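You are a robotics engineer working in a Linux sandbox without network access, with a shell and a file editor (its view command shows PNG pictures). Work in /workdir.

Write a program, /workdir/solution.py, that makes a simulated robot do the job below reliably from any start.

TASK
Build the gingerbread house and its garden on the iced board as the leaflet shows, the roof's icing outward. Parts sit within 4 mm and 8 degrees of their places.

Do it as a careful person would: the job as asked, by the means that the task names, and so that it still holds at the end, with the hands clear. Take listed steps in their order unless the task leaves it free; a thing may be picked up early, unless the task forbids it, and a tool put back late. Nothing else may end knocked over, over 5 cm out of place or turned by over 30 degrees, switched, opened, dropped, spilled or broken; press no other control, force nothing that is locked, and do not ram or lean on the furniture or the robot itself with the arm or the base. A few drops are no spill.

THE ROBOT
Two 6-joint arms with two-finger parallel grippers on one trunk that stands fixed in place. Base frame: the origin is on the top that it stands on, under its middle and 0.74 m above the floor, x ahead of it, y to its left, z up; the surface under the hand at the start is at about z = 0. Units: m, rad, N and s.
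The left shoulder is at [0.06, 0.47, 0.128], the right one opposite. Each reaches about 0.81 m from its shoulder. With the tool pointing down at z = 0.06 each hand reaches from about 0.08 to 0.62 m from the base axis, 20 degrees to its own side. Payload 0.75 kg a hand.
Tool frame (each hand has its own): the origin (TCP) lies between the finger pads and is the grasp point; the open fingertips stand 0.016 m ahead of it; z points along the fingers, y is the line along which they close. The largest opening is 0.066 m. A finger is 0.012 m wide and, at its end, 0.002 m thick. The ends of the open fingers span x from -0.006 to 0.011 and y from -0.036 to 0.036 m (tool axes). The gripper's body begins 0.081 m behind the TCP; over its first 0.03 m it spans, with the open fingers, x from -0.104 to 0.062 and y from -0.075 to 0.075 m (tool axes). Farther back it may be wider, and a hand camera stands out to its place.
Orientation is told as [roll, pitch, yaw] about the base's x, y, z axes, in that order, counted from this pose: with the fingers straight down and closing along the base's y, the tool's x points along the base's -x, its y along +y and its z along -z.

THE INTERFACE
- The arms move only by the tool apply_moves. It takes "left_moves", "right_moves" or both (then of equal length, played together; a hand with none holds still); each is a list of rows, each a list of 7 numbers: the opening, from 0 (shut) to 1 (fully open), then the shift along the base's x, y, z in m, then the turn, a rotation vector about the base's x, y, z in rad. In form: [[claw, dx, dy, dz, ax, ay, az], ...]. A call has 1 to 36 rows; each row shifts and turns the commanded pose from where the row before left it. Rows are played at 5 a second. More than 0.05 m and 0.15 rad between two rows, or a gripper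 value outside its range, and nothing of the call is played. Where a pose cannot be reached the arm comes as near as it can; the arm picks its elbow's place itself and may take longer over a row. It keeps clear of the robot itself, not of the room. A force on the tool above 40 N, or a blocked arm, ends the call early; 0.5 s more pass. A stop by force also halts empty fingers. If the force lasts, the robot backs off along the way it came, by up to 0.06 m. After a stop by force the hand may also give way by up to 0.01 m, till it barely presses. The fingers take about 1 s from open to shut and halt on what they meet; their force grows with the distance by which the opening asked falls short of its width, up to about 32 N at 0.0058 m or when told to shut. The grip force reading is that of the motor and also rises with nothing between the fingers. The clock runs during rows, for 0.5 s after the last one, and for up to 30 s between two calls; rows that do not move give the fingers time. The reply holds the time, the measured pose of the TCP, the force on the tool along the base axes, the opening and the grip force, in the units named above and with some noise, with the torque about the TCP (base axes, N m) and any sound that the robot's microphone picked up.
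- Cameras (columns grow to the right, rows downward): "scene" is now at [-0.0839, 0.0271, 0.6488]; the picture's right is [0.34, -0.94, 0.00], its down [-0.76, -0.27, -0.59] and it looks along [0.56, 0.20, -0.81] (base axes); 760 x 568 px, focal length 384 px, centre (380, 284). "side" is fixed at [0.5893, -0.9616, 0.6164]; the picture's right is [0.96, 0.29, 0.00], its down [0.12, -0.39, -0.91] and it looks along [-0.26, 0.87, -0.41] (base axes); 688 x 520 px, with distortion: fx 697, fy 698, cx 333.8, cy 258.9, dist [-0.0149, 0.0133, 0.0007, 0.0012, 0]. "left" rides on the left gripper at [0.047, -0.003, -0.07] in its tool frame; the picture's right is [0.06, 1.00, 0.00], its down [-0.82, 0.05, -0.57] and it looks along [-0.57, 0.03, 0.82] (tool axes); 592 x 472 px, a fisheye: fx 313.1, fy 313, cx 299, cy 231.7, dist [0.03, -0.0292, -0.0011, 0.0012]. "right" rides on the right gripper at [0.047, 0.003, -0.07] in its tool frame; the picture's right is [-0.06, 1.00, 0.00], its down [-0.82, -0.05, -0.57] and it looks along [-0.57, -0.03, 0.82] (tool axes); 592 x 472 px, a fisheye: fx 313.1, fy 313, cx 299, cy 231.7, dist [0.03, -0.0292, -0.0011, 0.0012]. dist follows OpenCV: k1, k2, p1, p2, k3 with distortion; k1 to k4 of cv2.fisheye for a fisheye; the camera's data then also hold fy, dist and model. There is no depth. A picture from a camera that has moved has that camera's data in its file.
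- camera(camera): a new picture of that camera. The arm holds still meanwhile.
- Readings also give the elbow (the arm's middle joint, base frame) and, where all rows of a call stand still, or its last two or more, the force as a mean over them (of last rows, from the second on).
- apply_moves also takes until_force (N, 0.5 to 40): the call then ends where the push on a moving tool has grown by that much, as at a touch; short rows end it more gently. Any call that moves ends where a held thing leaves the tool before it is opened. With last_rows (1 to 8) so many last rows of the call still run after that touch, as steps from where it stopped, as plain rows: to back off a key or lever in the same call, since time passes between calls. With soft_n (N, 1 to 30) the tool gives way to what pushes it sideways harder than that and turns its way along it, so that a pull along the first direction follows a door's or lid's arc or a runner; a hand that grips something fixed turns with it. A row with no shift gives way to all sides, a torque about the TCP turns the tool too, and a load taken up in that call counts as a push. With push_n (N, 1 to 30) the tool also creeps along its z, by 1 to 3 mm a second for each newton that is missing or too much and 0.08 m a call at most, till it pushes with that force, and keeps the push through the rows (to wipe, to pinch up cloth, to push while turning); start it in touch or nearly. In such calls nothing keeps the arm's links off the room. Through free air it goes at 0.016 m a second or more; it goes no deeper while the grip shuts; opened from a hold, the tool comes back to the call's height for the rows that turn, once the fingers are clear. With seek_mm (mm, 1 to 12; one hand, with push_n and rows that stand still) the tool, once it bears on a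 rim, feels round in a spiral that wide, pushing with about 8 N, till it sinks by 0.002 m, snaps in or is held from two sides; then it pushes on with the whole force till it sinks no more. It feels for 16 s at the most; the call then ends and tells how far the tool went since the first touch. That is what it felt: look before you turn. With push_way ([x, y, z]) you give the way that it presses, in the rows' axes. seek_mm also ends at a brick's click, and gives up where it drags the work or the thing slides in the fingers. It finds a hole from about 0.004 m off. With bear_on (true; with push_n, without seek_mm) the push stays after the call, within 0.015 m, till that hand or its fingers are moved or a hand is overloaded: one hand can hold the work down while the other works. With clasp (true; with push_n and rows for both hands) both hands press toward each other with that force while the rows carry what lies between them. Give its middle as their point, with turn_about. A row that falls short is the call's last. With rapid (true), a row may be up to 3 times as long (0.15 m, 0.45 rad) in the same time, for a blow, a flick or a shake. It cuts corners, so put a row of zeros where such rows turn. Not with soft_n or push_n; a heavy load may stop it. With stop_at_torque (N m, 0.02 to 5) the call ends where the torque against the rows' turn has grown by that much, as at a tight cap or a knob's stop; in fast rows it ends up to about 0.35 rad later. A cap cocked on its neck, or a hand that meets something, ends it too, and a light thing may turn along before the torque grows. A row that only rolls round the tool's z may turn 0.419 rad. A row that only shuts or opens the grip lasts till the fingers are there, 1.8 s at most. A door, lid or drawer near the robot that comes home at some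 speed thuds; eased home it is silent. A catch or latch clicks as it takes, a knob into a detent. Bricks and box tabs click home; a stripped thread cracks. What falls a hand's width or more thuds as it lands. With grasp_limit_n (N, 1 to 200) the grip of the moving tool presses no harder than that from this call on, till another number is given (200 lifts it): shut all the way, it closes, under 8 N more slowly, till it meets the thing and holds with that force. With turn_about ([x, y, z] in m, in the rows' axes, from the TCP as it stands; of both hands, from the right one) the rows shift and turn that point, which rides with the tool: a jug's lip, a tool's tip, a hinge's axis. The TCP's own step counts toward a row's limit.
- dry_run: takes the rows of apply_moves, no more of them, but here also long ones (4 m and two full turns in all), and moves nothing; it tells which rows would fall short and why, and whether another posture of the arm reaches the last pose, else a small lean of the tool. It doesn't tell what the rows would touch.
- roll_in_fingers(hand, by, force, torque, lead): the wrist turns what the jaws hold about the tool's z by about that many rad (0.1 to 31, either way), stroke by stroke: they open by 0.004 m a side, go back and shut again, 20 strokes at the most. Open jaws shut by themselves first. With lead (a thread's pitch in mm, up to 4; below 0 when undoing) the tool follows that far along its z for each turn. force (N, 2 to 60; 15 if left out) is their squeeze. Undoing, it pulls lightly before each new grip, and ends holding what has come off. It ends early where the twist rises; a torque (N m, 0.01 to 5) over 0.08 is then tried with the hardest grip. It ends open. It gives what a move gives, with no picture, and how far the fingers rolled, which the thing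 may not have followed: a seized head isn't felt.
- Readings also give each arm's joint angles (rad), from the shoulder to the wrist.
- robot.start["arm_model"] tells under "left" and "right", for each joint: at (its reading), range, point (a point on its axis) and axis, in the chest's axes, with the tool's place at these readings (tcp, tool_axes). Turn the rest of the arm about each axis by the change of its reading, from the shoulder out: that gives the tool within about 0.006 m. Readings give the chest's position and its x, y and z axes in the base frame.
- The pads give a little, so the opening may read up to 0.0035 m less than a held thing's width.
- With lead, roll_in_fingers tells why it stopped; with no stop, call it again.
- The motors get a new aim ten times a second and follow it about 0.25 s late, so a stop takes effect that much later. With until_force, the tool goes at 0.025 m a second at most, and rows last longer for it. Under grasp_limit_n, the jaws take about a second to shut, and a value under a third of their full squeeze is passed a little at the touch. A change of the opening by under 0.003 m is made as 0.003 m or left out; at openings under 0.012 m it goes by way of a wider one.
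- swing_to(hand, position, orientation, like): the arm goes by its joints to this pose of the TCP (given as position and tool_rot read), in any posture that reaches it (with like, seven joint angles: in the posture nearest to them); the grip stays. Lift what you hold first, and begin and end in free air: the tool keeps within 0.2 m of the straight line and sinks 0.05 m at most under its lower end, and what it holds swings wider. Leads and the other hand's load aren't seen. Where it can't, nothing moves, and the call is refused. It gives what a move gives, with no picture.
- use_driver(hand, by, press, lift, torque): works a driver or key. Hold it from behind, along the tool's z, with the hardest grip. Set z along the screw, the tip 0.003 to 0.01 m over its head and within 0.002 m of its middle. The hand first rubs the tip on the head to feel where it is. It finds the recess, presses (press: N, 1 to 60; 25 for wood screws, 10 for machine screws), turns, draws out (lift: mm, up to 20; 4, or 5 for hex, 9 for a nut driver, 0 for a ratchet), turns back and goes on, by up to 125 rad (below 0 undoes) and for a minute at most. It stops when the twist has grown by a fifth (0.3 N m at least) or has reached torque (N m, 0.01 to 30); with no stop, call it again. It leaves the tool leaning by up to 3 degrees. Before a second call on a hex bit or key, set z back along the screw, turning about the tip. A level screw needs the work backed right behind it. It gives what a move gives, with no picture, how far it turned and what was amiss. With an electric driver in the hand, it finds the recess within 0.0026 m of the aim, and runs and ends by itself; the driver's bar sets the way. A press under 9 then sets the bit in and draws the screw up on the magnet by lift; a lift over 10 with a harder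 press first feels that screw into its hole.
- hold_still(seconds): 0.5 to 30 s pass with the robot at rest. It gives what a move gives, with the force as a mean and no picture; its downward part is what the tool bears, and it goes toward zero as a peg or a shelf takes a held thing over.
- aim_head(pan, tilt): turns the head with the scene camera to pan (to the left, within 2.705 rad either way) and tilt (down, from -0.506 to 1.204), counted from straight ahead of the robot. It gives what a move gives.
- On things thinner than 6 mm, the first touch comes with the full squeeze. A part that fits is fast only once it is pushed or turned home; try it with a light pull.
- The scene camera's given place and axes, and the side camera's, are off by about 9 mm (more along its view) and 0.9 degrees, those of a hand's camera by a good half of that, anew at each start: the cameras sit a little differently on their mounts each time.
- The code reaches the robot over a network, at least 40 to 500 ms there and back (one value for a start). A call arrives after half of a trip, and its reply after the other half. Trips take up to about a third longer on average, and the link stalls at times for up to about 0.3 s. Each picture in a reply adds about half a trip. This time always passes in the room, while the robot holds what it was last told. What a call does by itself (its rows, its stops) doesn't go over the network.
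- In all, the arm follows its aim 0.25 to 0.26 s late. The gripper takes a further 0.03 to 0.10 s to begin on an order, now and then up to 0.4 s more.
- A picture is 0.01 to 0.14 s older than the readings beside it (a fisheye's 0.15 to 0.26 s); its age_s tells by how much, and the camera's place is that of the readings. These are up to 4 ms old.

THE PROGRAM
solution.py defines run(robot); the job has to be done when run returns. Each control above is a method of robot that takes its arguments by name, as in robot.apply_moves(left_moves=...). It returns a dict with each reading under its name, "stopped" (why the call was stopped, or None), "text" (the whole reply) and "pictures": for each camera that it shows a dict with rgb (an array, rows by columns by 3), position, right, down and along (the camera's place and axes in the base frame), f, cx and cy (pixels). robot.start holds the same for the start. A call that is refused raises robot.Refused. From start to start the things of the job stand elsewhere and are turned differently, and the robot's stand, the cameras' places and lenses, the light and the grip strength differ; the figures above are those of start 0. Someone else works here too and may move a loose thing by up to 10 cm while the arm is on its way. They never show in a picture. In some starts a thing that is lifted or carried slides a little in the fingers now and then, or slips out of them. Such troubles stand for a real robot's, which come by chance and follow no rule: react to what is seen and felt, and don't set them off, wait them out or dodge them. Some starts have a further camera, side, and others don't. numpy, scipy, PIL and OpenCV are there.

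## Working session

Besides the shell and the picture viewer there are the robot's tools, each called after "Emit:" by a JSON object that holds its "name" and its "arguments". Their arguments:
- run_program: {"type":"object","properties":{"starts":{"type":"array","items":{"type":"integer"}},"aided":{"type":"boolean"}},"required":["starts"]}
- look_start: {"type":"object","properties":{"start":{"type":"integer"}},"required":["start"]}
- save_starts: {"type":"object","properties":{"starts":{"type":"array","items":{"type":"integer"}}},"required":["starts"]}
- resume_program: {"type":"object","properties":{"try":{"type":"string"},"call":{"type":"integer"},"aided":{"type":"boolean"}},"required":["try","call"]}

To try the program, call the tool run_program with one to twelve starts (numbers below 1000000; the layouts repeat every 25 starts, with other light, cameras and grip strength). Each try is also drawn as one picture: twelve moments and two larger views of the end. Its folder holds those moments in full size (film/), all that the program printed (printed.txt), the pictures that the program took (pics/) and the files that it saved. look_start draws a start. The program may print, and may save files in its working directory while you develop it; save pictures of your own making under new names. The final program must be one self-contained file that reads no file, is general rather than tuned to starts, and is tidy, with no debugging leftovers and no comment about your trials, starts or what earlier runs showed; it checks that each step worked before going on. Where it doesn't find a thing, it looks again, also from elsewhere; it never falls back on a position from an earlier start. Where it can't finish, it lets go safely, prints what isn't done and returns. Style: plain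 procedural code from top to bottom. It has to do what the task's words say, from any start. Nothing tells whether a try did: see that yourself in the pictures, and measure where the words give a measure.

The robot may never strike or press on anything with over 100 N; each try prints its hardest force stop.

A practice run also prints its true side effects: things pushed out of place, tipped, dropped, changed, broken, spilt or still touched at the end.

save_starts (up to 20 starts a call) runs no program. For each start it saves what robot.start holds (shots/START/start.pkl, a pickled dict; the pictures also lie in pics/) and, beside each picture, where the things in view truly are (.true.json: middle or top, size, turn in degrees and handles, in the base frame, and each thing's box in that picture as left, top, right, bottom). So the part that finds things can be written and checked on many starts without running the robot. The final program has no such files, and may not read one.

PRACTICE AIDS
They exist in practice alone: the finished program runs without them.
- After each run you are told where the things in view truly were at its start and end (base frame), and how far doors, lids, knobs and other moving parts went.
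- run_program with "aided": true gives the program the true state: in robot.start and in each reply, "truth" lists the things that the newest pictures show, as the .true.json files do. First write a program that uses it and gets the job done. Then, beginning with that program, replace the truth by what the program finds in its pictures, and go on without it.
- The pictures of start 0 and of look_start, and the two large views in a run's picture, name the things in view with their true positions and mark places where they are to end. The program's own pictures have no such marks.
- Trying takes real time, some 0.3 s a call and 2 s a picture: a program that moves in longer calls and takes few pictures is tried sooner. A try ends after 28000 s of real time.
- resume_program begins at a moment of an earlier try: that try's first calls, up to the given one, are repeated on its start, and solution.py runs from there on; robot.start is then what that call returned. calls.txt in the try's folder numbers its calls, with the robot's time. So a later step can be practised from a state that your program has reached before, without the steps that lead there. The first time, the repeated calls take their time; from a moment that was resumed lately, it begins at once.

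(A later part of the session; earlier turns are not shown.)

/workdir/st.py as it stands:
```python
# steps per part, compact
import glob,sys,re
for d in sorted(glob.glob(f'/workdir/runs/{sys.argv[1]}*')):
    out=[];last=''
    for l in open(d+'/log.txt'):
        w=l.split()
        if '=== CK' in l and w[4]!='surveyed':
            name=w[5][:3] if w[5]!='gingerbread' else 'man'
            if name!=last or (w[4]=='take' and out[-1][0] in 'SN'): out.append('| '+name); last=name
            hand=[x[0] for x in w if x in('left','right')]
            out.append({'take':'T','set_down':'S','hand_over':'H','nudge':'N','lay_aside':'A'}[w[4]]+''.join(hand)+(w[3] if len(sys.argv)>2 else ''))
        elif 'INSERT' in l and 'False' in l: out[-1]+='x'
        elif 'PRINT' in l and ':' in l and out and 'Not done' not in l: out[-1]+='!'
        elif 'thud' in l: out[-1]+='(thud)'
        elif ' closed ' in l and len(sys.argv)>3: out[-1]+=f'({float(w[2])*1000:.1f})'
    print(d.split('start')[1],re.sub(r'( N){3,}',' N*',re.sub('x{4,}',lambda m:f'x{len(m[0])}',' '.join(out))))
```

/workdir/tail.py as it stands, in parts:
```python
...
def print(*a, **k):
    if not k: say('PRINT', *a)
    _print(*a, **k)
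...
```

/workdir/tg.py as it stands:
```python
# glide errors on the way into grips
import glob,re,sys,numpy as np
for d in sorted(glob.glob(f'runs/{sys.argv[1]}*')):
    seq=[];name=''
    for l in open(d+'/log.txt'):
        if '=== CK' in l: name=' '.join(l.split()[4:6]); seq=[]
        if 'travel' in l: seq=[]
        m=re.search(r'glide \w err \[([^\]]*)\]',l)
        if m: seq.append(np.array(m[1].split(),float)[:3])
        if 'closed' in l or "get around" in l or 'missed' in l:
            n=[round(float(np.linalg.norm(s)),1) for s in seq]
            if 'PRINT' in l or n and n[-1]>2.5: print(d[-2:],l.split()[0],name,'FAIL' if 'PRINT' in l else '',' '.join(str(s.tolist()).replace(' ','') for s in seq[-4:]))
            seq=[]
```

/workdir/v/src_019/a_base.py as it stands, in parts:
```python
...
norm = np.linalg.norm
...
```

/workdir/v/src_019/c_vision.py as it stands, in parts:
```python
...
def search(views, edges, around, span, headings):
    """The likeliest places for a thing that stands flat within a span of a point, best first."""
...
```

Emit:
{"name": "run_program", "arguments": {"starts": [1000,2001,3002,40003,507,60008,709,811,900013,115,216,31017], "aided": true}}

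```text
start 1000: the program ran to its end; ended at 1588 s after 762 calls; force stops 0; side effects: none; picture: runs/022_start1000/film.png
truly, at the start (base frame, m): iced house board middle [0.227, 0.148, 0.008], turned 93.0 degrees; gingerbread side wall middle [0.245, 0.432, 0.048], turned -83.0 degrees; gingerbread roof panel middle [0.325, 0.442, 0.05], turned -83.0 degrees; gingerbread door gable middle [0.404, 0.453, 0.07], turned -83.0 degrees; lower tree half middle [0.341, -0.083, 0.042], turned -91.0 degrees; pointed tree half middle [0.386, -0.083, 0.051], turned -91.0 degrees; gingerbread side wall middle [0.285, 0.437, 0.048], turned -83.0 degrees; gingerbread roof panel middle [0.364, 0.448, 0.05], turned -83.0 degrees; gingerbread window gable middle [0.444, 0.458, 0.07], turned -83.0 degrees; lower tree half middle [0.34, -0.167, 0.042], turned -91.0 degrees; pointed tree half middle [0.385, -0.167, 0.051], turned -91.0 degrees; gingerbread man middle [0.296, -0.08, 0.047], turned -91.0 degrees; gingerbread fence middle [0.295, -0.16, 0.034], turned -91.0 degrees; lollipop middle [0.382, 0.071, 0.009], turned 118.0 degrees; lollipop middle [0.494, -0.141, 0.009], turned 35.0 degrees; striped candy stick middle [0.246, -0.124, 0.03], turned -91.0 degrees
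truly, at the end (base frame, m): iced house board middle [0.227, 0.148, 0.008], turned 93.0 degrees; gingerbread side wall middle [0.198, 0.102, 0.048], turned 3.0 degrees; gingerbread roof panel middle [0.195, 0.112, 0.115], turned 3.0 degrees; gingerbread door gable middle [0.239, 0.148, 0.078], turned 93.0 degrees; lower tree half middle [0.213, 0.04, 0.037], turned 93.0 degrees; pointed tree half middle [0.213, 0.041, 0.054], turned 3.0 degrees; gingerbread side wall middle [0.194, 0.189, 0.048], turned 3.0 degrees; gingerbread roof panel middle [0.192, 0.179, 0.115], turned -177.0 degrees; gingerbread window gable middle [0.152, 0.143, 0.078], turned -87.0 degrees; lower tree half middle [0.201, 0.253, 0.037], turned -87.0 degrees; pointed tree half middle [0.201, 0.254, 0.054], turned -177.0 degrees; gingerbread man middle [0.305, 0.093, 0.043], turned 93.0 degrees; gingerbread fence middle [0.299, 0.21, 0.03], turned -87.0 degrees; lollipop middle [0.305, 0.036, 0.043], turned 86.0 degrees; lollipop middle [0.293, 0.273, 0.043], turned -134.0 degrees; striped candy stick middle [0.196, 0.145, 0.149], turned -177.0 degrees
lower tree half: it can't be seen over its place
lower tree half: it can't be seen over its place
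lower tree half: it can't be seen over its place
lower tree half: it can't be seen over its place
The house and its garden are built.
calls 762 real 3101 cpu 201 sim 1587.9

start 2001: the program ran to its end; ended at 1763 s after 799 calls; force stops 0; side effects: none; picture: runs/022_start2001/film.png
truly, at the start (base frame, m): iced house board middle [0.327, 0.157, 0.008], turned -88.0 degrees; gingerbread side wall middle [0.238, 0.461, 0.048], turned -101.0 degrees; gingerbread roof panel middle [0.317, 0.446, 0.05], turned -101.0 degrees; gingerbread door gable middle [0.395, 0.431, 0.07], turned -101.0 degrees; lower tree half middle [0.231, -0.088, 0.042], turned -87.0 degrees; pointed tree half middle [0.276, -0.085, 0.051], turned -87.0 degrees; gingerbread side wall middle [0.278, 0.454, 0.048], turned -101.0 degrees; gingerbread roof panel middle [0.356, 0.439, 0.05], turned -101.0 degrees; gingerbread window gable middle [0.435, 0.424, 0.07], turned -101.0 degrees; lower tree half middle [0.235, -0.171, 0.042], turned -87.0 degrees; pointed tree half middle [0.28, -0.169, 0.051], turned -87.0 degrees; gingerbread man middle [0.186, -0.088, 0.047], turned -87.0 degrees; gingerbread fence middle [0.19, -0.168, 0.034], turned -87.0 degrees; lollipop middle [0.452, 0.044, 0.009], turned -146.0 degrees; lollipop middle [0.186, -0.248, 0.009], turned -173.0 degrees; striped candy stick middle [0.138, -0.134, 0.03], turned -87.0 degrees
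truly, at the end (base frame, m): iced house board middle [0.325, 0.156, 0.008], turned -89.0 degrees; gingerbread side wall middle [0.356, 0.2, 0.048], turned -179.0 degrees; gingerbread roof panel middle [0.355, 0.192, 0.114], turned -179.0 degrees; gingerbread door gable middle [0.314, 0.158, 0.078], turned 91.0 degrees; lower tree half middle [0.343, 0.264, 0.037], turned -89.0 degrees; pointed tree half middle [0.344, 0.262, 0.054], turned -179.0 degrees; gingerbread side wall middle [0.358, 0.115, 0.048], turned -179.0 degrees; gingerbread roof panel middle [0.356, 0.125, 0.114], turned 1.0 degrees; gingerbread window gable middle [0.401, 0.159, 0.078], turned 91.0 degrees; lower tree half middle [0.347, 0.05, 0.037], turned 91.0 degrees; pointed tree half middle [0.348, 0.049, 0.054], turned 1.0 degrees; gingerbread man middle [0.249, 0.214, 0.043], turned -90.0 degrees; gingerbread fence middle [0.251, 0.096, 0.03], turned 91.0 degrees; lollipop middle [0.251, 0.271, 0.043], turned 59.0 degrees; lollipop middle [0.255, 0.032, 0.043], turned -20.0 degrees; striped candy stick middle [0.355, 0.158, 0.149], turned -179.0 degrees
candy stick: it isn't where it was
red lollipop: the right hand can't get there in a straight line
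red lollipop: the fingers didn't get around it
red lollipop: the fingers didn't get around it
The house and its garden are built.
calls 799 real 3369 cpu 230 sim 1762.7

start 3002: the program ran to its end; ended at 1869 s after 712 calls; force stops 0; side effects: none; picture: runs/022_start3002/film.png
truly, at the start (base frame, m): iced house board middle [0.289, 0.166, 0.008], turned -89.0 degrees; gingerbread side wall middle [0.256, 0.419, 0.048], turned -84.0 degrees; gingerbread roof panel middle [0.335, 0.427, 0.05], turned -84.0 degrees; gingerbread door gable middle [0.415, 0.436, 0.07], turned -84.0 degrees; lower tree half middle [0.319, -0.076, 0.042], turned -90.0 degrees; pointed tree half middle [0.364, -0.076, 0.051], turned -90.0 degrees; gingerbread side wall middle [0.295, 0.423, 0.048], turned -84.0 degrees; gingerbread roof panel middle [0.375, 0.432, 0.05], turned -84.0 degrees; gingerbread window gable middle [0.455, 0.44, 0.07], turned -84.0 degrees; lower tree half middle [0.319, -0.16, 0.042], turned -90.0 degrees; pointed tree half middle [0.364, -0.16, 0.051], turned -90.0 degrees; gingerbread man middle [0.274, -0.074, 0.047], turned -90.0 degrees; gingerbread fence middle [0.274, -0.154, 0.034], turned -90.0 degrees; lollipop middle [0.15, -0.108, 0.009], turned 97.0 degrees; lollipop middle [0.429, -0.025, 0.009], turned -106.0 degrees; striped candy stick middle [0.224, -0.117, 0.03], turned -90.0 degrees
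truly, at the end (base frame, m): iced house board middle [0.29, 0.166, 0.008], turned -89.0 degrees; gingerbread side wall middle [0.321, 0.207, 0.048], turned 1.0 degrees; gingerbread roof panel middle [0.321, 0.198, 0.115], turned -179.0 degrees; gingerbread door gable middle [0.278, 0.164, 0.078], turned -89.0 degrees; lower tree half middle [0.308, 0.272, 0.037], turned -89.0 degrees; pointed tree half middle [0.308, 0.272, 0.054], turned -180.0 degrees; gingerbread side wall middle [0.322, 0.121, 0.048], turned -179.0 degrees; gingerbread roof panel middle [0.324, 0.13, 0.116], turned 1.0 degrees; gingerbread window gable middle [0.365, 0.165, 0.078], turned -89.0 degrees; lower tree half middle [0.311, 0.059, 0.037], turned -89.0 degrees; pointed tree half middle [0.31, 0.06, 0.054], turned 1.0 degrees; gingerbread man middle [0.215, 0.222, 0.043], turned -90.0 degrees; gingerbread fence middle [0.216, 0.106, 0.03], turned 90.0 degrees; lollipop middle [0.217, 0.281, 0.043], turned 45.0 degrees; lollipop middle [0.218, 0.043, 0.043], turned 168.0 degrees; striped candy stick middle [0.321, 0.164, 0.149], turned -179.0 degrees
red lollipop: it can't be seen in the hand
red lollipop: it can't be seen in the hand
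red lollipop: it can't be seen in the hand
red lollipop: it can't be seen in the hand
red lollipop: it can't be seen in the hand
The house and its garden are built.
calls 712 real 3096 cpu 237 sim 1868.4

start 40003: the program ran to its end; ended at 1216 s after 566 calls; force stops 0; side effects: none; picture: runs/022_start40003/film.png
truly, at the start (base frame, m): iced house board middle [0.333, 0.166, 0.008], turned -89.0 degrees; gingerbread side wall middle [0.265, 0.458, 0.048], turned -97.0 degrees; gingerbread roof panel middle [0.344, 0.448, 0.05], turned -97.0 degrees; gingerbread door gable middle [0.424, 0.439, 0.07], turned -97.0 degrees; lower tree half middle [0.34, -0.104, 0.042], turned -86.0 degrees; pointed tree half middle [0.385, -0.1, 0.051], turned -86.0 degrees; gingerbread side wall middle [0.305, 0.453, 0.048], turned -97.0 degrees; gingerbread roof panel middle [0.384, 0.444, 0.05], turned -97.0 degrees; gingerbread window gable middle [0.464, 0.434, 0.07], turned -97.0 degrees; lower tree half middle [0.346, -0.187, 0.042], turned -86.0 degrees; pointed tree half middle [0.391, -0.184, 0.051], turned -86.0 degrees; gingerbread man middle [0.295, -0.105, 0.047], turned -86.0 degrees; gingerbread fence middle [0.301, -0.185, 0.034], turned -86.0 degrees; lollipop middle [0.179, 0.163, 0.009], turned -114.0 degrees; lollipop middle [0.4, 0.002, 0.009], turned -43.0 degrees; striped candy stick middle [0.248, -0.152, 0.03], turned -86.0 degrees
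truly, at the end (base frame, m): iced house board middle [0.333, 0.166, 0.008], turned -89.0 degrees; gingerbread side wall middle [0.364, 0.209, 0.048], turned -179.0 degrees; gingerbread roof panel middle [0.365, 0.199, 0.114], turned -179.0 degrees; gingerbread door gable middle [0.323, 0.165, 0.078], turned 91.0 degrees; lower tree half middle [0.353, 0.272, 0.037], turned -89.0 degrees; pointed tree half middle [0.353, 0.273, 0.054], turned 1.0 degrees; gingerbread side wall middle [0.365, 0.122, 0.048], turned 1.0 degrees; gingerbread roof panel middle [0.366, 0.133, 0.114], turned 1.0 degrees; gingerbread window gable middle [0.407, 0.167, 0.078], turned 91.0 degrees; lower tree half middle [0.356, 0.06, 0.037], turned 91.0 degrees; pointed tree half middle [0.356, 0.059, 0.054], turned 1.0 degrees; gingerbread man middle [0.258, 0.224, 0.043], turned -89.0 degrees; gingerbread fence middle [0.26, 0.108, 0.03], turned 91.0 degrees; lollipop middle [0.26, 0.281, 0.043], turned 106.0 degrees; lollipop middle [0.263, 0.043, 0.043], turned -148.0 degrees; striped candy stick middle [0.366, 0.166, 0.149], turned 1.0 degrees
The house and its garden are built.
calls 566 real 2108 cpu 159 sim 1216.3

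start 507: the program ran to its end; ended at 1776 s after 751 calls; force stops 0; side effects: none; picture: runs/022_start507/film.png
truly, at the start (base frame, m): iced house board middle [0.271, 0.187, 0.008], turned 169.0 degrees; gingerbread side wall middle [0.197, 0.448, 0.048], turned -83.0 degrees; gingerbread roof panel middle [0.277, 0.457, 0.05], turned -83.0 degrees; gingerbread door gable middle [0.356, 0.466, 0.07], turned -83.0 degrees; lower tree half middle [0.305, -0.097, 0.042], turned -70.0 degrees; pointed tree half middle [0.348, -0.082, 0.051], turned -70.0 degrees; gingerbread side wall middle [0.237, 0.452, 0.048], turned -83.0 degrees; gingerbread roof panel middle [0.316, 0.461, 0.05], turned -83.0 degrees; gingerbread window gable middle [0.396, 0.47, 0.07], turned -83.0 degrees; lower tree half middle [0.334, -0.176, 0.042], turned -70.0 degrees; pointed tree half middle [0.376, -0.161, 0.051], turned -70.0 degrees; gingerbread man middle [0.262, -0.111, 0.047], turned -70.0 degrees; gingerbread fence middle [0.289, -0.186, 0.034], turned -70.0 degrees; lollipop middle [0.425, 0.126, 0.009], turned -166.0 degrees; lollipop middle [0.147, 0.005, 0.009], turned 120.0 degrees; striped candy stick middle [0.23, -0.169, 0.03], turned -70.0 degrees
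truly, at the end (base frame, m): iced house board middle [0.271, 0.187, 0.008], turned 169.0 degrees; gingerbread side wall middle [0.307, 0.148, 0.048], turned -101.0 degrees; gingerbread roof panel middle [0.297, 0.149, 0.114], turned 80.0 degrees; gingerbread door gable middle [0.272, 0.198, 0.078], turned -10.0 degrees; lower tree half middle [0.373, 0.147, 0.037], turned 169.0 degrees; pointed tree half middle [0.372, 0.147, 0.054], turned 79.0 degrees; gingerbread side wall middle [0.223, 0.163, 0.048], turned -101.0 degrees; gingerbread roof panel middle [0.232, 0.161, 0.114], turned -100.0 degrees; gingerbread window gable middle [0.257, 0.114, 0.078], turned -10.0 degrees; lower tree half middle [0.162, 0.186, 0.037], turned -10.0 degrees; pointed tree half middle [0.162, 0.185, 0.054], turned 79.0 degrees; gingerbread man middle [0.341, 0.249, 0.043], turned 169.0 degrees; gingerbread fence middle [0.228, 0.271, 0.03], turned -10.0 degrees; lollipop middle [0.398, 0.236, 0.043], turned 145.0 degrees; lollipop middle [0.164, 0.28, 0.043], turned 149.0 degrees; striped candy stick middle [0.265, 0.156, 0.149], turned -100.0 degrees
lower tree half: the fingers didn't get around it
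lower tree half: the fingers didn't get around it
yellow lollipop: it isn't where it was
yellow lollipop: there is no free way for the left arm
yellow lollipop: there is no free way for the left arm
red lollipop: it isn't where it was
red lollipop: it isn't where it was
red lollipop: the fingers didn't get around it
The house and its garden are built.
calls 751 real 3046 cpu 256 sim 1776.3

start 60008: the program ran to its end; ended at 1460 s after 606 calls; force stops 0; side effects: none; picture: runs/022_start60008/film.png
truly, at the start (base frame, m): iced house board middle [0.345, 0.188, 0.008], turned -92.0 degrees; gingerbread side wall middle [0.233, 0.514, 0.048], turned -112.0 degrees; gingerbread roof panel middle [0.307, 0.483, 0.05], turned -112.0 degrees; gingerbread door gable middle [0.381, 0.453, 0.07], turned -112.0 degrees; lower tree half middle [0.311, -0.032, 0.042], turned -90.0 degrees; pointed tree half middle [0.356, -0.031, 0.051], turned -90.0 degrees; gingerbread side wall middle [0.27, 0.499, 0.048], turned -112.0 degrees; gingerbread roof panel middle [0.344, 0.468, 0.05], turned -112.0 degrees; gingerbread window gable middle [0.418, 0.438, 0.07], turned -112.0 degrees; lower tree half middle [0.311, -0.116, 0.042], turned -90.0 degrees; pointed tree half middle [0.356, -0.115, 0.051], turned -90.0 degrees; gingerbread man middle [0.266, -0.03, 0.047], turned -90.0 degrees; gingerbread fence middle [0.266, -0.11, 0.034], turned -90.0 degrees; lollipop middle [0.486, -0.12, 0.009], turned -10.0 degrees; lollipop middle [0.138, -0.027, 0.009], turned -18.0 degrees; striped candy stick middle [0.216, -0.074, 0.03], turned -90.0 degrees
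truly, at the end (base frame, m): iced house board middle [0.345, 0.188, 0.008], turned -92.0 degrees; gingerbread side wall middle [0.378, 0.231, 0.048], turned 178.0 degrees; gingerbread roof panel middle [0.376, 0.221, 0.114], turned 178.0 degrees; gingerbread door gable middle [0.334, 0.189, 0.078], turned -92.0 degrees; lower tree half middle [0.367, 0.295, 0.037], turned -92.0 degrees; pointed tree half middle [0.366, 0.294, 0.054], turned 178.0 degrees; gingerbread side wall middle [0.375, 0.145, 0.048], turned 178.0 degrees; gingerbread roof panel middle [0.376, 0.155, 0.114], turned -2.0 degrees; gingerbread window gable middle [0.419, 0.187, 0.078], turned -92.0 degrees; lower tree half middle [0.362, 0.081, 0.037], turned 88.0 degrees; pointed tree half middle [0.363, 0.081, 0.054], turned -3.0 degrees; gingerbread man middle [0.272, 0.248, 0.043], turned -92.0 degrees; gingerbread fence middle [0.268, 0.132, 0.03], turned 88.0 degrees; lollipop middle [0.277, 0.306, 0.043], turned -128.0 degrees; lollipop middle [0.269, 0.069, 0.043], turned -179.0 degrees; striped candy stick middle [0.376, 0.188, 0.149], turned 178.0 degrees
The house and its garden are built.
calls 606 real 2529 cpu 167 sim 1459.5

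start 709: the program ran to its end; ended at 1389 s after 584 calls; force stops 0; side effects: none; picture: runs/022_start709/film.png
truly, at the start (base frame, m): iced house board middle [0.33, 0.137, 0.008], turned -90.0 degrees; gingerbread side wall middle [0.233, 0.452, 0.048], turned -114.0 degrees; gingerbread roof panel middle [0.307, 0.42, 0.05], turned -114.0 degrees; gingerbread door gable middle [0.38, 0.388, 0.07], turned -114.0 degrees; lower tree half middle [0.33, -0.063, 0.042], turned -90.0 degrees; pointed tree half middle [0.375, -0.063, 0.051], turned -90.0 degrees; gingerbread side wall middle [0.27, 0.436, 0.048], turned -114.0 degrees; gingerbread roof panel middle [0.343, 0.404, 0.05], turned -114.0 degrees; gingerbread window gable middle [0.417, 0.372, 0.07], turned -114.0 degrees; lower tree half middle [0.33, -0.147, 0.042], turned -90.0 degrees; pointed tree half middle [0.375, -0.147, 0.051], turned -92.0 degrees; gingerbread man middle [0.285, -0.061, 0.047], turned -90.0 degrees; gingerbread fence middle [0.285, -0.141, 0.034], turned -90.0 degrees; lollipop middle [0.185, 0.057, 0.009], turned 170.0 degrees; lollipop middle [0.386, -0.199, 0.02], turned 178.0 degrees; striped candy stick middle [0.235, -0.105, 0.03], turned -90.0 degrees
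truly, at the end (base frame, m): iced house board middle [0.33, 0.137, 0.008], turned -90.0 degrees; gingerbread side wall middle [0.362, 0.179, 0.048], turned 180.0 degrees; gingerbread roof panel middle [0.363, 0.168, 0.114], turned 180.0 degrees; gingerbread door gable middle [0.318, 0.135, 0.078], turned -91.0 degrees; lower tree half middle [0.352, 0.242, 0.037], turned -90.0 degrees; pointed tree half middle [0.351, 0.243, 0.054], turned 180.0 degrees; gingerbread side wall middle [0.362, 0.093, 0.048], turned 0.0 degrees; gingerbread roof panel middle [0.361, 0.101, 0.115], turned 0.0 degrees; gingerbread window gable middle [0.406, 0.134, 0.078], turned -90.0 degrees; lower tree half middle [0.35, 0.03, 0.037], turned -91.0 degrees; pointed tree half middle [0.35, 0.031, 0.054], turned -1.0 degrees; gingerbread man middle [0.256, 0.194, 0.043], turned -91.0 degrees; gingerbread fence middle [0.255, 0.08, 0.03], turned 89.0 degrees; lollipop middle [0.26, 0.254, 0.043], turned 16.0 degrees; lollipop middle [0.257, 0.015, 0.043], turned -141.0 degrees; striped candy stick middle [0.361, 0.135, 0.149], turned 180.0 degrees
The house and its garden are built.
calls 584 real 2304 cpu 165 sim 1389.3

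start 811: the program ran to its end; ended at 1231 s after 603 calls; force stops 0; side effects: none; picture: runs/022_start811/film.png
truly, at the start (base frame, m): iced house board middle [0.3, 0.208, 0.008], turned 5.0 degrees; gingerbread side wall middle [0.197, 0.474, 0.048], turned -75.0 degrees; gingerbread roof panel middle [0.274, 0.495, 0.05], turned -75.0 degrees; gingerbread door gable middle [0.352, 0.515, 0.07], turned -75.0 degrees; lower tree half middle [0.237, -0.047, 0.042], turned -84.0 degrees; pointed tree half middle [0.282, -0.042, 0.051], turned -84.0 degrees; gingerbread side wall middle [0.236, 0.484, 0.048], turned -75.0 degrees; gingerbread roof panel middle [0.313, 0.505, 0.05], turned -75.0 degrees; gingerbread window gable middle [0.39, 0.525, 0.07], turned -75.0 degrees; lower tree half middle [0.246, -0.13, 0.042], turned -84.0 degrees; pointed tree half middle [0.29, -0.126, 0.051], turned -84.0 degrees; gingerbread man middle [0.192, -0.049, 0.047], turned -84.0 degrees; gingerbread fence middle [0.2, -0.129, 0.034], turned -84.0 degrees; lollipop middle [0.455, -0.196, 0.009], turned -142.0 degrees; lollipop middle [0.402, -0.173, 0.009], turned -97.0 degrees; striped candy stick middle [0.147, -0.098, 0.03], turned -84.0 degrees
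truly, at the end (base frame, m): iced house board middle [0.3, 0.208, 0.008], turned 5.0 degrees; gingerbread side wall middle [0.254, 0.236, 0.048], turned -85.0 degrees; gingerbread roof panel middle [0.264, 0.236, 0.114], turned -84.0 degrees; gingerbread door gable middle [0.301, 0.198, 0.078], turned -175.0 degrees; lower tree half middle [0.191, 0.214, 0.037], turned 5.0 degrees; pointed tree half middle [0.192, 0.215, 0.054], turned -85.0 degrees; gingerbread side wall middle [0.339, 0.245, 0.048], turned 95.0 degrees; gingerbread roof panel middle [0.33, 0.245, 0.114], turned 96.0 degrees; gingerbread window gable middle [0.293, 0.283, 0.078], turned -174.0 degrees; lower tree half middle [0.403, 0.239, 0.037], turned -175.0 degrees; pointed tree half middle [0.405, 0.239, 0.054], turned 95.0 degrees; gingerbread man middle [0.25, 0.128, 0.043], turned 6.0 degrees; gingerbread fence middle [0.365, 0.138, 0.03], turned -175.0 degrees; lollipop middle [0.191, 0.125, 0.043], turned 155.0 degrees; lollipop middle [0.428, 0.149, 0.043], turned -176.0 degrees; striped candy stick middle [0.297, 0.241, 0.149], turned -84.0 degrees
The house and its garden are built.
calls 603 real 2127 cpu 157 sim 1230.7

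start 900013: the program ran to its end; ended at 1406 s after 564 calls; force stops 0; side effects: none; picture: runs/022_start900013/film.png
truly, at the start (base frame, m): iced house board middle [0.173, 0.163, 0.008], turned 93.0 degrees; gingerbread side wall middle [0.201, 0.424, 0.048], turned -91.0 degrees; gingerbread roof panel middle [0.281, 0.422, 0.05], turned -91.0 degrees; gingerbread door gable middle [0.361, 0.42, 0.07], turned -91.0 degrees; lower tree half middle [0.257, -0.1, 0.042], turned -80.0 degrees; pointed tree half middle [0.302, -0.092, 0.051], turned -80.0 degrees; gingerbread side wall middle [0.241, 0.423, 0.048], turned -91.0 degrees; gingerbread roof panel middle [0.321, 0.421, 0.05], turned -91.0 degrees; gingerbread window gable middle [0.401, 0.419, 0.07], turned -91.0 degrees; lower tree half middle [0.272, -0.183, 0.042], turned -80.0 degrees; pointed tree half middle [0.317, -0.174, 0.051], turned -80.0 degrees; gingerbread man middle [0.213, -0.106, 0.047], turned -80.0 degrees; gingerbread fence middle [0.227, -0.185, 0.034], turned -80.0 degrees; lollipop middle [0.398, 0.017, 0.009], turned 111.0 degrees; lollipop middle [0.324, 0.071, 0.009], turned -176.0 degrees; striped candy stick middle [0.171, -0.158, 0.03], turned -80.0 degrees
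truly, at the end (base frame, m): iced house board middle [0.173, 0.163, 0.008], turned 93.0 degrees; gingerbread side wall middle [0.144, 0.118, 0.048], turned 3.0 degrees; gingerbread roof panel middle [0.144, 0.127, 0.114], turned 3.0 degrees; gingerbread door gable middle [0.184, 0.163, 0.078], turned 93.0 degrees; lower tree half middle [0.16, 0.056, 0.037], turned 94.0 degrees; pointed tree half middle [0.16, 0.057, 0.054], turned -177.0 degrees; gingerbread side wall middle [0.139, 0.203, 0.048], turned -177.0 degrees; gingerbread roof panel middle [0.139, 0.194, 0.114], turned -177.0 degrees; gingerbread window gable middle [0.098, 0.158, 0.078], turned 93.0 degrees; lower tree half middle [0.273, -0.182, 0.042], turned -80.0 degrees; pointed tree half middle [0.317, -0.174, 0.051], turned -80.0 degrees; gingerbread man middle [0.25, 0.11, 0.043], turned 93.0 degrees; gingerbread fence middle [0.245, 0.224, 0.03], turned -87.0 degrees; lollipop middle [0.251, 0.052, 0.043], turned 139.0 degrees; lollipop middle [0.237, 0.29, 0.043], turned -173.0 degrees; striped candy stick middle [0.141, 0.16, 0.149], turned 3.0 degrees
lower tree half: no way was found to bring the lower tree half to its place
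lower tree half: no way was found to bring the lower tree half to its place
lower tree half: no way was found to bring the lower tree half to its place
lower tree half: no way was found to bring the lower tree half to its place
lower tree half: no way was found to bring the lower tree half to its place
lower tree half: no way was found to bring the lower tree half to its place
lower tree half: no way was found to bring the lower tree half to its place
lower tree half: no way was found to bring the lower tree half to its place
lower tree half: no way was found to bring the lower tree half to its place
lower tree half: no way was found to bring the lower tree half to its place
Not done: lower tree half, pointed tree half
calls 564 real 2262 cpu 177 sim 1405.8

start 115: the program ran to its end; ended at 1840 s after 794 calls; force stops 0; side effects: none; picture: runs/022_start115/film.png
truly, at the start (base frame, m): iced house board middle [0.338, 0.135, 0.008], turned -89.0 degrees; gingerbread side wall middle [0.221, 0.408, 0.048], turned -95.0 degrees; gingerbread roof panel middle [0.3, 0.402, 0.05], turned -95.0 degrees; gingerbread door gable middle [0.38, 0.395, 0.07], turned -95.0 degrees; lower tree half middle [0.322, -0.082, 0.042], turned -93.0 degrees; pointed tree half middle [0.367, -0.085, 0.051], turned -93.0 degrees; gingerbread side wall middle [0.26, 0.405, 0.048], turned -95.0 degrees; gingerbread roof panel middle [0.34, 0.399, 0.05], turned -95.0 degrees; gingerbread window gable middle [0.42, 0.392, 0.07], turned -95.0 degrees; lower tree half middle [0.318, -0.166, 0.042], turned -93.0 degrees; pointed tree half middle [0.363, -0.168, 0.051], turned -93.0 degrees; gingerbread man middle [0.278, -0.078, 0.047], turned -93.0 degrees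; gingerbread fence middle [0.274, -0.158, 0.034], turned -93.0 degrees; lollipop middle [0.169, -0.025, 0.009], turned 9.0 degrees; lollipop middle [0.393, -0.251, 0.009], turned -72.0 degrees; striped candy stick middle [0.226, -0.12, 0.03], turned -93.0 degrees
truly, at the end (base frame, m): iced house board middle [0.338, 0.135, 0.008], turned -89.0 degrees; gingerbread side wall middle [0.371, 0.177, 0.048], turned -179.0 degrees; gingerbread roof panel middle [0.37, 0.167, 0.114], turned -179.0 degrees; gingerbread door gable middle [0.329, 0.133, 0.078], turned 91.0 degrees; lower tree half middle [0.356, 0.242, 0.037], turned -89.0 degrees; pointed tree half middle [0.357, 0.242, 0.054], turned -179.0 degrees; gingerbread side wall middle [0.372, 0.092, 0.048], turned 1.0 degrees; gingerbread roof panel middle [0.37, 0.1, 0.114], turned 1.0 degrees; gingerbread window gable middle [0.413, 0.134, 0.078], turned 91.0 degrees; lower tree half middle [0.36, 0.028, 0.037], turned 91.0 degrees; pointed tree half middle [0.361, 0.028, 0.054], turned 1.0 degrees; gingerbread man middle [0.263, 0.191, 0.043], turned -89.0 degrees; gingerbread fence middle [0.263, 0.076, 0.03], turned 91.0 degrees; lollipop middle [0.265, 0.25, 0.043], turned 28.0 degrees; lollipop middle [0.268, 0.013, 0.043], turned -131.0 degrees; striped candy stick middle [0.371, 0.134, 0.149], turned 1.0 degrees
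red lollipop: it can't be seen in the hand
red lollipop: it can't be seen in the hand
red lollipop: it can't be seen in the hand
red lollipop: it can't be seen in the hand
red lollipop: it can't be seen over its place
The house and its garden are built.
calls 794 real 3174 cpu 241 sim 1839.6

start 216: the program ran to its end; ended at 1350 s after 669 calls; force stops 0; side effects: none; picture: runs/022_start216/film.png
truly, at the start (base frame, m): iced house board middle [0.292, 0.243, 0.008], turned -86.0 degrees; gingerbread side wall middle [0.266, 0.527, 0.048], turned -84.0 degrees; gingerbread roof panel middle [0.346, 0.534, 0.05], turned -84.0 degrees; gingerbread door gable middle [0.426, 0.542, 0.07], turned -84.0 degrees; lower tree half middle [0.259, 0.002, 0.042], turned -72.0 degrees; pointed tree half middle [0.302, 0.016, 0.051], turned -72.0 degrees; gingerbread side wall middle [0.306, 0.53, 0.048], turned -84.0 degrees; gingerbread roof panel middle [0.386, 0.538, 0.05], turned -84.0 degrees; gingerbread window gable middle [0.465, 0.546, 0.07], turned -84.0 degrees; lower tree half middle [0.286, -0.078, 0.042], turned -72.0 degrees; pointed tree half middle [0.328, -0.064, 0.051], turned -72.0 degrees; gingerbread man middle [0.216, -0.01, 0.047], turned -72.0 degrees; gingerbread fence middle [0.241, -0.086, 0.034], turned -72.0 degrees; lollipop middle [0.455, 0.123, 0.009], turned 149.0 degrees; lollipop middle [0.467, -0.11, 0.009], turned 4.0 degrees; striped candy stick middle [0.182, -0.068, 0.03], turned -72.0 degrees
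truly, at the end (base frame, m): iced house board middle [0.292, 0.243, 0.008], turned -86.0 degrees; gingerbread side wall middle [0.322, 0.287, 0.048], turned -176.0 degrees; gingerbread roof panel middle [0.323, 0.278, 0.115], turned -176.0 degrees; gingerbread door gable middle [0.282, 0.241, 0.078], turned 94.0 degrees; lower tree half middle [0.305, 0.35, 0.037], turned 94.0 degrees; pointed tree half middle [0.305, 0.35, 0.054], turned 4.0 degrees; gingerbread side wall middle [0.328, 0.201, 0.048], turned 4.0 degrees; gingerbread roof panel middle [0.327, 0.211, 0.115], turned 4.0 degrees; gingerbread window gable middle [0.368, 0.247, 0.078], turned -86.0 degrees; lower tree half middle [0.319, 0.137, 0.037], turned 94.0 degrees; pointed tree half middle [0.319, 0.137, 0.054], turned -176.0 degrees; gingerbread man middle [0.214, 0.296, 0.043], turned -86.0 degrees; gingerbread fence middle [0.222, 0.18, 0.03], turned 94.0 degrees; lollipop middle [0.213, 0.353, 0.043], turned 24.0 degrees; lollipop middle [0.228, 0.116, 0.043], turned 13.0 degrees; striped candy stick middle [0.325, 0.244, 0.149], turned -176.0 degrees
The house and its garden are built.
calls 669 real 2432 cpu 171 sim 1350.0

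start 31017: the program ran to its end; ended at 1362 s after 628 calls; force stops 0; side effects: none; picture: runs/022_start31017/film.png
truly, at the start (base frame, m): iced house board middle [0.292, 0.142, 0.008], turned -88.0 degrees; gingerbread side wall middle [0.249, 0.481, 0.048], turned -106.0 degrees; gingerbread roof panel middle [0.326, 0.46, 0.05], turned -106.0 degrees; gingerbread door gable middle [0.403, 0.438, 0.07], turned -106.0 degrees; lower tree half middle [0.245, -0.078, 0.042], turned -83.0 degrees; pointed tree half middle [0.29, -0.073, 0.051], turned -83.0 degrees; gingerbread side wall middle [0.288, 0.471, 0.048], turned -106.0 degrees; gingerbread roof panel middle [0.365, 0.449, 0.05], turned -106.0 degrees; gingerbread window gable middle [0.442, 0.428, 0.07], turned -106.0 degrees; lower tree half middle [0.255, -0.161, 0.042], turned -83.0 degrees; pointed tree half middle [0.3, -0.156, 0.051], turned -83.0 degrees; gingerbread man middle [0.201, -0.081, 0.047], turned -83.0 degrees; gingerbread fence middle [0.21, -0.161, 0.034], turned -83.0 degrees; lollipop middle [0.309, 0.256, 0.025], turned -24.0 degrees; lollipop middle [0.406, -0.01, 0.009], turned -41.0 degrees; striped candy stick middle [0.156, -0.131, 0.03], turned -83.0 degrees
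truly, at the end (base frame, m): iced house board middle [0.292, 0.142, 0.008], turned -88.0 degrees; gingerbread side wall middle [0.322, 0.185, 0.048], turned 2.0 degrees; gingerbread roof panel middle [0.323, 0.176, 0.114], turned -178.0 degrees; gingerbread door gable middle [0.281, 0.142, 0.078], turned 92.0 degrees; lower tree half middle [0.31, 0.249, 0.037], turned -88.0 degrees; pointed tree half middle [0.31, 0.249, 0.054], turned -178.0 degrees; gingerbread side wall middle [0.325, 0.1, 0.048], turned -178.0 degrees; gingerbread roof panel middle [0.326, 0.11, 0.114], turned 2.0 degrees; gingerbread window gable middle [0.367, 0.144, 0.078], turned -88.0 degrees; lower tree half middle [0.317, 0.035, 0.037], turned 93.0 degrees; pointed tree half middle [0.317, 0.036, 0.054], turned 1.0 degrees; gingerbread man middle [0.215, 0.197, 0.043], turned -88.0 degrees; gingerbread fence middle [0.22, 0.082, 0.03], turned 91.0 degrees; lollipop middle [0.217, 0.255, 0.043], turned -26.0 degrees; lollipop middle [0.224, 0.018, 0.043], turned -61.0 degrees; striped candy stick middle [0.325, 0.143, 0.149], turned 2.0 degrees
The house and its garden are built.
calls 628 real 2278 cpu 172 sim 1362.0
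```

```bash
cd /workdir; python3 st.py 022 | sed 's/sid Tl Sl | sid Tl Sl | doo Tl Sl | win Tl Sl | roo Tl Sl | roo Tl Sl/HOUSE/'; for r in runs/022_*; do echo -n "$r "; sed -n '/INSPECT/,$p' $r/log.txt | grep RESULT | tail -15 | python3 -c "
import sys,re,numpy as np
w=[]
for l in sys.stdin:
    m=re.search(r'RESULT (.*?) +(LOST)? *\[(.*?)\] (\S+) true \(array\(\[(.*?)\]\), (\d+)',l)
    if m: w.append((np.linalg.norm(np.array(m[5].split(','),float)),np.linalg.norm(np.array(m[3].split(),float)),m[1],m[2]))
print(len(w),'worst true %.1f %s'%(max(w)[0],max(w)[2]),'worst est %.1f %s'%max((x[1],x[2]) for x in w))"; done; python3 tg.py 022
```

```text
1000 | HOUSE | can Tl Sl | low Tr Sr | low Tl Sl! Sl! Sl! Sl! Sl | poi Tr Sr | poi Tl Sl | man Tl Slxxx | fen Tl Sl | yel Tr H Sl | yel Tl Slx | red Tl Sl
115 | yel Tr A | HOUSE | can Tl Sl | low Tl Sl | low Tr Sr | poi Tl Sl | poi Tr Sr | man Tl Sl | fen Tr Srx4 | yel Tr Sr | red Tr H! H! H! H! H Sl! A Tl Sl
2001 | HOUSE | can Tl! Tl Sl | low Tl Slxxx | low Tr Srx | poi Tl Sl | poi Tr Sr | man Tl Slx | fen Tr Srx | yel Tr H Sl | red Tr! Tr! Tr! Tr H Sl
216 | HOUSE | can Tl Sl | low Tl Sl | low Tl Sl | poi Tl Sl | poi Tl Sl | man Tl Slxxx | fen Tr Sr | yel Tr Sr | red Tl H H Slx
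3002 | yel Tl A | HOUSE | can Tl Sl | low Tl Sl | low Tr Sr | poi Tl Sl | poi Tr Sr | man Tl Sl | fen Tl Sl | yel Tl H Sr | red Tr H! H! H! H! H! A Tl Sl
31017 | red Tl A | HOUSE | can Tl Sl | low Tl Sl | low Tr Srx | poi Tl Sl | poi Tr Sr | man Tl Sl | fen Tr Sr | yel Tr Sr | red Tl Slx
40003 | HOUSE | can Tl Sl | low Tl Sl | low Tr Sr | poi Tl Sl | poi Tr Sr | man Tl Sl | fen Tr Sr | yel Tr Sr | red Tl Sl
507 | HOUSE | can Tl Sl | low Tl Sl | low Tl! Tl H! H H Sl | poi Tl Sl | poi Tr Sr | man Tl Slx | fen Tl Sl | yel Tl! Tl Sl! Sl! Sl | red Tl! Tl! Tl H H! H Sl
60008 | HOUSE | can Tl Sl | low Tl Sl | low Tr Sr | poi Tl Sl | poi Tl Sl | man Tl Sl | fen Tl Sl | yel Tl Sl | red Tr H Sl
709 | HOUSE | can Tl Sl | low Tl Sl | low Tr Sr | poi Tl Sl | poi Tr Sr | man Tl Sl | fen Tr Srx | yel Tr Sr | red Tl Sl
811 | HOUSE N | can Tl Sl | low Tl Sl | low Tl Sl | poi Tl Sl | poi Tl Sl | man Tl Sl | fen Tl Sl | yel Tr Sr | red Tr H Sl
900013 | sid Tl Slx | sid Tl Sl | doo Tl Sl | win Tl Sl | roo Tl Sl | roo Tl Sl | can Tl Sl | low Tr Sr!!!!! | poi Tr Sr | man Tr Srx | fen Tl Sl | yel Tl Sl | red Tr H Sl!!!!!
runs/022_start1000 15 worst true 2.2 yellow lollipop worst est 2.3 roof panel
runs/022_start115 15 worst true 2.8 door gable worst est 2.3 roof panel
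runs/022_start2001 15 worst true 2.5 candy stick worst est 2.8 candy stick
runs/022_start216 15 worst true 2.0 candy stick worst est 1.6 roof panel
runs/022_start3002 15 worst true 3.6 roof panel worst est 3.5 roof panel
runs/022_start31017 15 worst true 2.1 lower tree half worst est 2.2 lower tree half
runs/022_start40003 15 worst true 2.2 lower tree half worst est 1.4 door gable
runs/022_start507 15 worst true 1.8 pointed tree half worst est 1.4 pointed tree half
runs/022_start60008 15 worst true 3.5 pointed tree half worst est 2.8 roof panel
runs/022_start709 15 worst true 2.8 window gable worst est 1.9 door gable
runs/022_start811 15 worst true 3.7 lower tree half worst est 3.3 lower tree half
runs/022_start900013 15 worst true 474.2 pointed tree half worst est 474.7 pointed tree half
00 [683] take yellow  [0.1,0.1,0.9] [2.3,0.6,-3.4] [2.3,-0.4,-2.7] [2.2,-0.4,-2.6]
01 [477] take pointed  [0.1,0.4,0.1] [0.8,0.3,1.6] [-4.6,-1.2,-7.3] [0.4,-0.4,3.6]
01 [711] take red FAIL [-0.2,3.3,-3.5] [-0.2,4.0,-3.3] [0.1,3.7,-3.1] [0.4,-7.2,8.1]
01 [725] take red FAIL [2.7,-3.7,-4.5] [2.9,-4.5,-2.5] [2.6,-5.1,-1.7] [-8.2,13.9,6.6]
16 [316] take lower  [1.0,0.1,0.1] [-1.6,0.6,-1.0] [0.9,0.2,2.0] [0.6,0.2,-3.0]
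16 [612] hand_over red  [-1.1,0.2,0.6] [-1.2,0.8,1.1] [0.8,-2.3,-2.3] [-0.2,2.6,1.3]
17 [461] take gingerbread  [0.8,-0.0,-0.1] [1.7,0.5,2.3] [-3.1,-0.7,-2.0] [2.1,-1.0,2.0]
07 [330] take lower FAIL [-1.5,-0.2,-2.1] [-4.8,1.4,-1.6] [7.5,-0.1,3.0] [-2.9,-1.0,-2.2]
07 [360] hand_over lower FAIL [2.0,0.2,0.7] [-1.9,0.2,-0.9] [1.9,-1.3,-1.4] [-1.6,1.8,0.1]
07 [690] hand_over red FAIL [-1.5,2.6,1.7] [0.6,-0.4,0.2] [-7.0,-1.4,-12.9] [7.8,-0.2,8.6]
08 [542] take red  [0.4,-0.0,1.1] [-1.5,-0.7,-2.0] [-0.5,-0.1,1.5] [2.1,1.9,1.2]
09 [552] take red  [-1.4,-0.2,0.4] [-1.8,0.6,-0.3] [1.4,-0.8,0.2] [2.9,-0.6,-1.2]
```

```bash
cd /workdir && cat tp.py tq.py; grep "CK" runs/022_start900013/log.txt | sed -n 14,24p | cut -c1-150
```

```text
from dv import *
import time
T=pickle.load(open('truth.pkl','rb'))
def layout(n):
    set_up(Fake(n)); world.floor=0; world.side_wall=.62
    t=T[n]
    def g(name): return [shift(*x['centre'][:2])@turn('z',x['yaw']*DEG) for x in t if name in x['name']]
    put(world.board,None,g('board')[0],NUDGE); put(world.rack,None,g('door')[0]@shift(y=-.06),NUDGE); put(world.tray,None,g('stick')[0]@shift(y=.095),NUDGE)
    for p,x in zip(world.parts[-2:],[x for x in t if x['name']=='lollipop']):
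        a=(x['yaw']-90)*DEG; way=unit(np.r_[np.cos(a),np.sin(a),.09])
        put(p,None,from_axes(UP,way,np.array(x['centre'])-.034*way),NUDGE)
    add_thing('leaflet',LEAFLET,None,shift(.49,.16)@turn('z',-np.pi/2)); add_thing('leaflet',LEAFLET,None,shift(.55,-.33)@turn('z',-np.pi/2))
    for a in world.arms: note_joints(a,a.home)
if __name__=='__main__':
  for n in map(int,sys.argv[1:]):
    layout(n); out=[]; t0=time.time()
    for part in world.parts:
        if world.parts.index(part)<int(os.environ.get('FROM',0)): put(part,world.board,part.goal,IN_SLOT); continue
        try:
            starts=best_holds(part,[where(part)],.035,.08); s=''
            if not starts: starts=best_holds(part,[where(part)],.035,.02); s='~'
            while True:
                a,b,h=plan(part,starts,.12 if s in '~' else .02); s+=a.arm.name[0].upper()
                if b: s+=f'{a.cost:.0f}{b.cost:.0f}'; break
                starts=[Record(arm=a.arm.other,grip=Record(**{**vars(h.grip),'pose':h.grip.pose@PINCH@from_vector(RANDOM.normal(0,(.001,0,.001,0,.02,0)))@inv(PINCH)}),cost=0)]
                if len(s)>4: s+='loop'; break
        except Trouble as e: s='X%d/%d'%(len(starts),len(best_holds(part,release_poses(part),part.entry+.02,.12)))
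        out.append(s); put(part,world.board,part.goal,IN_SLOT)
    print(n,mm(where(world.board))[[0,1,5]],' '.join(out),f'{time.time()-t0:.0f}s',flush=True)
from dv import *
def why(arm,grip,pose,rise,tree):
    tool=pose@grip.pose; out=[]
    for t in (tool,tool@shift(z=-APPROACH),shift(z=rise)@tool):
        q=inverse(arm.name,t@inv(arm.local))
        if q is None: out.append('far'); continue
        sp=np.minimum(q-arm.offsets-JOINT_LOW,JOINT_HIGH-q+arm.offsets); r=room(arm,[q],grip.gap,tree)[0]
        out.append(f'j{sp.argmin()}:{sp.min():.2f} r{r/MM:.1f}')
    return out
if __name__=='__main__':
  for a in sys.argv[1:]:
    n,c=a.split(':'); restore(f'{rd(n)}/ck/{c}.pkl'); part=load_of(world.arms[0]) or load_of(world.arms[1]); g=grip_on(part); tree=scenery([part])
    say(a,part.on.name,'grip',mm(g.pose@PINCH),'planned',mm(part.grip.pose@PINCH),'board',mm(where(world.board)))
    for like in likenesses(part.shape)[:2]: say('   ',why(part.on,g,release_poses(part)[0]@like,part.entry+.02,tree))
    E=best_holds(part,release_poses(part),part.entry+.02,.12); say('   ends',len(E),[(h.arm.name[0],*mm(h.grip.pose@PINCH)[[0,2]].round().astype(int).tolist(),int(np.arctan2(-h.grip.pose[0,2],-h.grip.pose[2,2])/DEG),round(h.cost,1)) for h in E[:8]])
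[261] === CK 261 take candy stick left grip [-3.4  0.  34.1  0.  75.   0. ] cost 2.2 t 1113
[271] === CK 271 set_down candy stick left q [-1.6 -0.1  1.9  0.3  1.3 -1.7] t 1141
[294] === CK 294 take lower tree half right grip [ -1.    0.   31.8   0.  165.    0. ] cost 0.9 t 1207
[304] === CK 304 set_down lower tree half right q [ 1.4  0.5  1.4  0.1  0.9 -0.3] t 1237
[328] === CK 328 take pointed tree half right grip [  0.   0.  64.   0. 180.   0.] cost 0.1 t 1319
[339] === CK 339 set_down pointed tree half right q [ 1.4  0.7  1.  -0.   1.5  1.3] t 1346
[362] === CK 362 take gingerbread man right grip [  2.    0.   45.4 173.9   0.   46.6] cost 0.7 t 1423
[372] === CK 372 set_down gingerbread man right q [1.2 0.7 1.3 0.3 0.8 2.5] t 1450
[416] === CK 416 take fence left grip [ -0.7   0.   31.5   0.  135.    0. ] cost 1.2 t 1604
[428] === CK 428 set_down fence left q [-0.5 -0.1  2.6 -1.4  0.6  2.2] t 1647
[453] === CK 453 take yellow lollipop left grip [ -3.    0.   32.8   0.  120.    0. ] cost 1.4 t 1765
```

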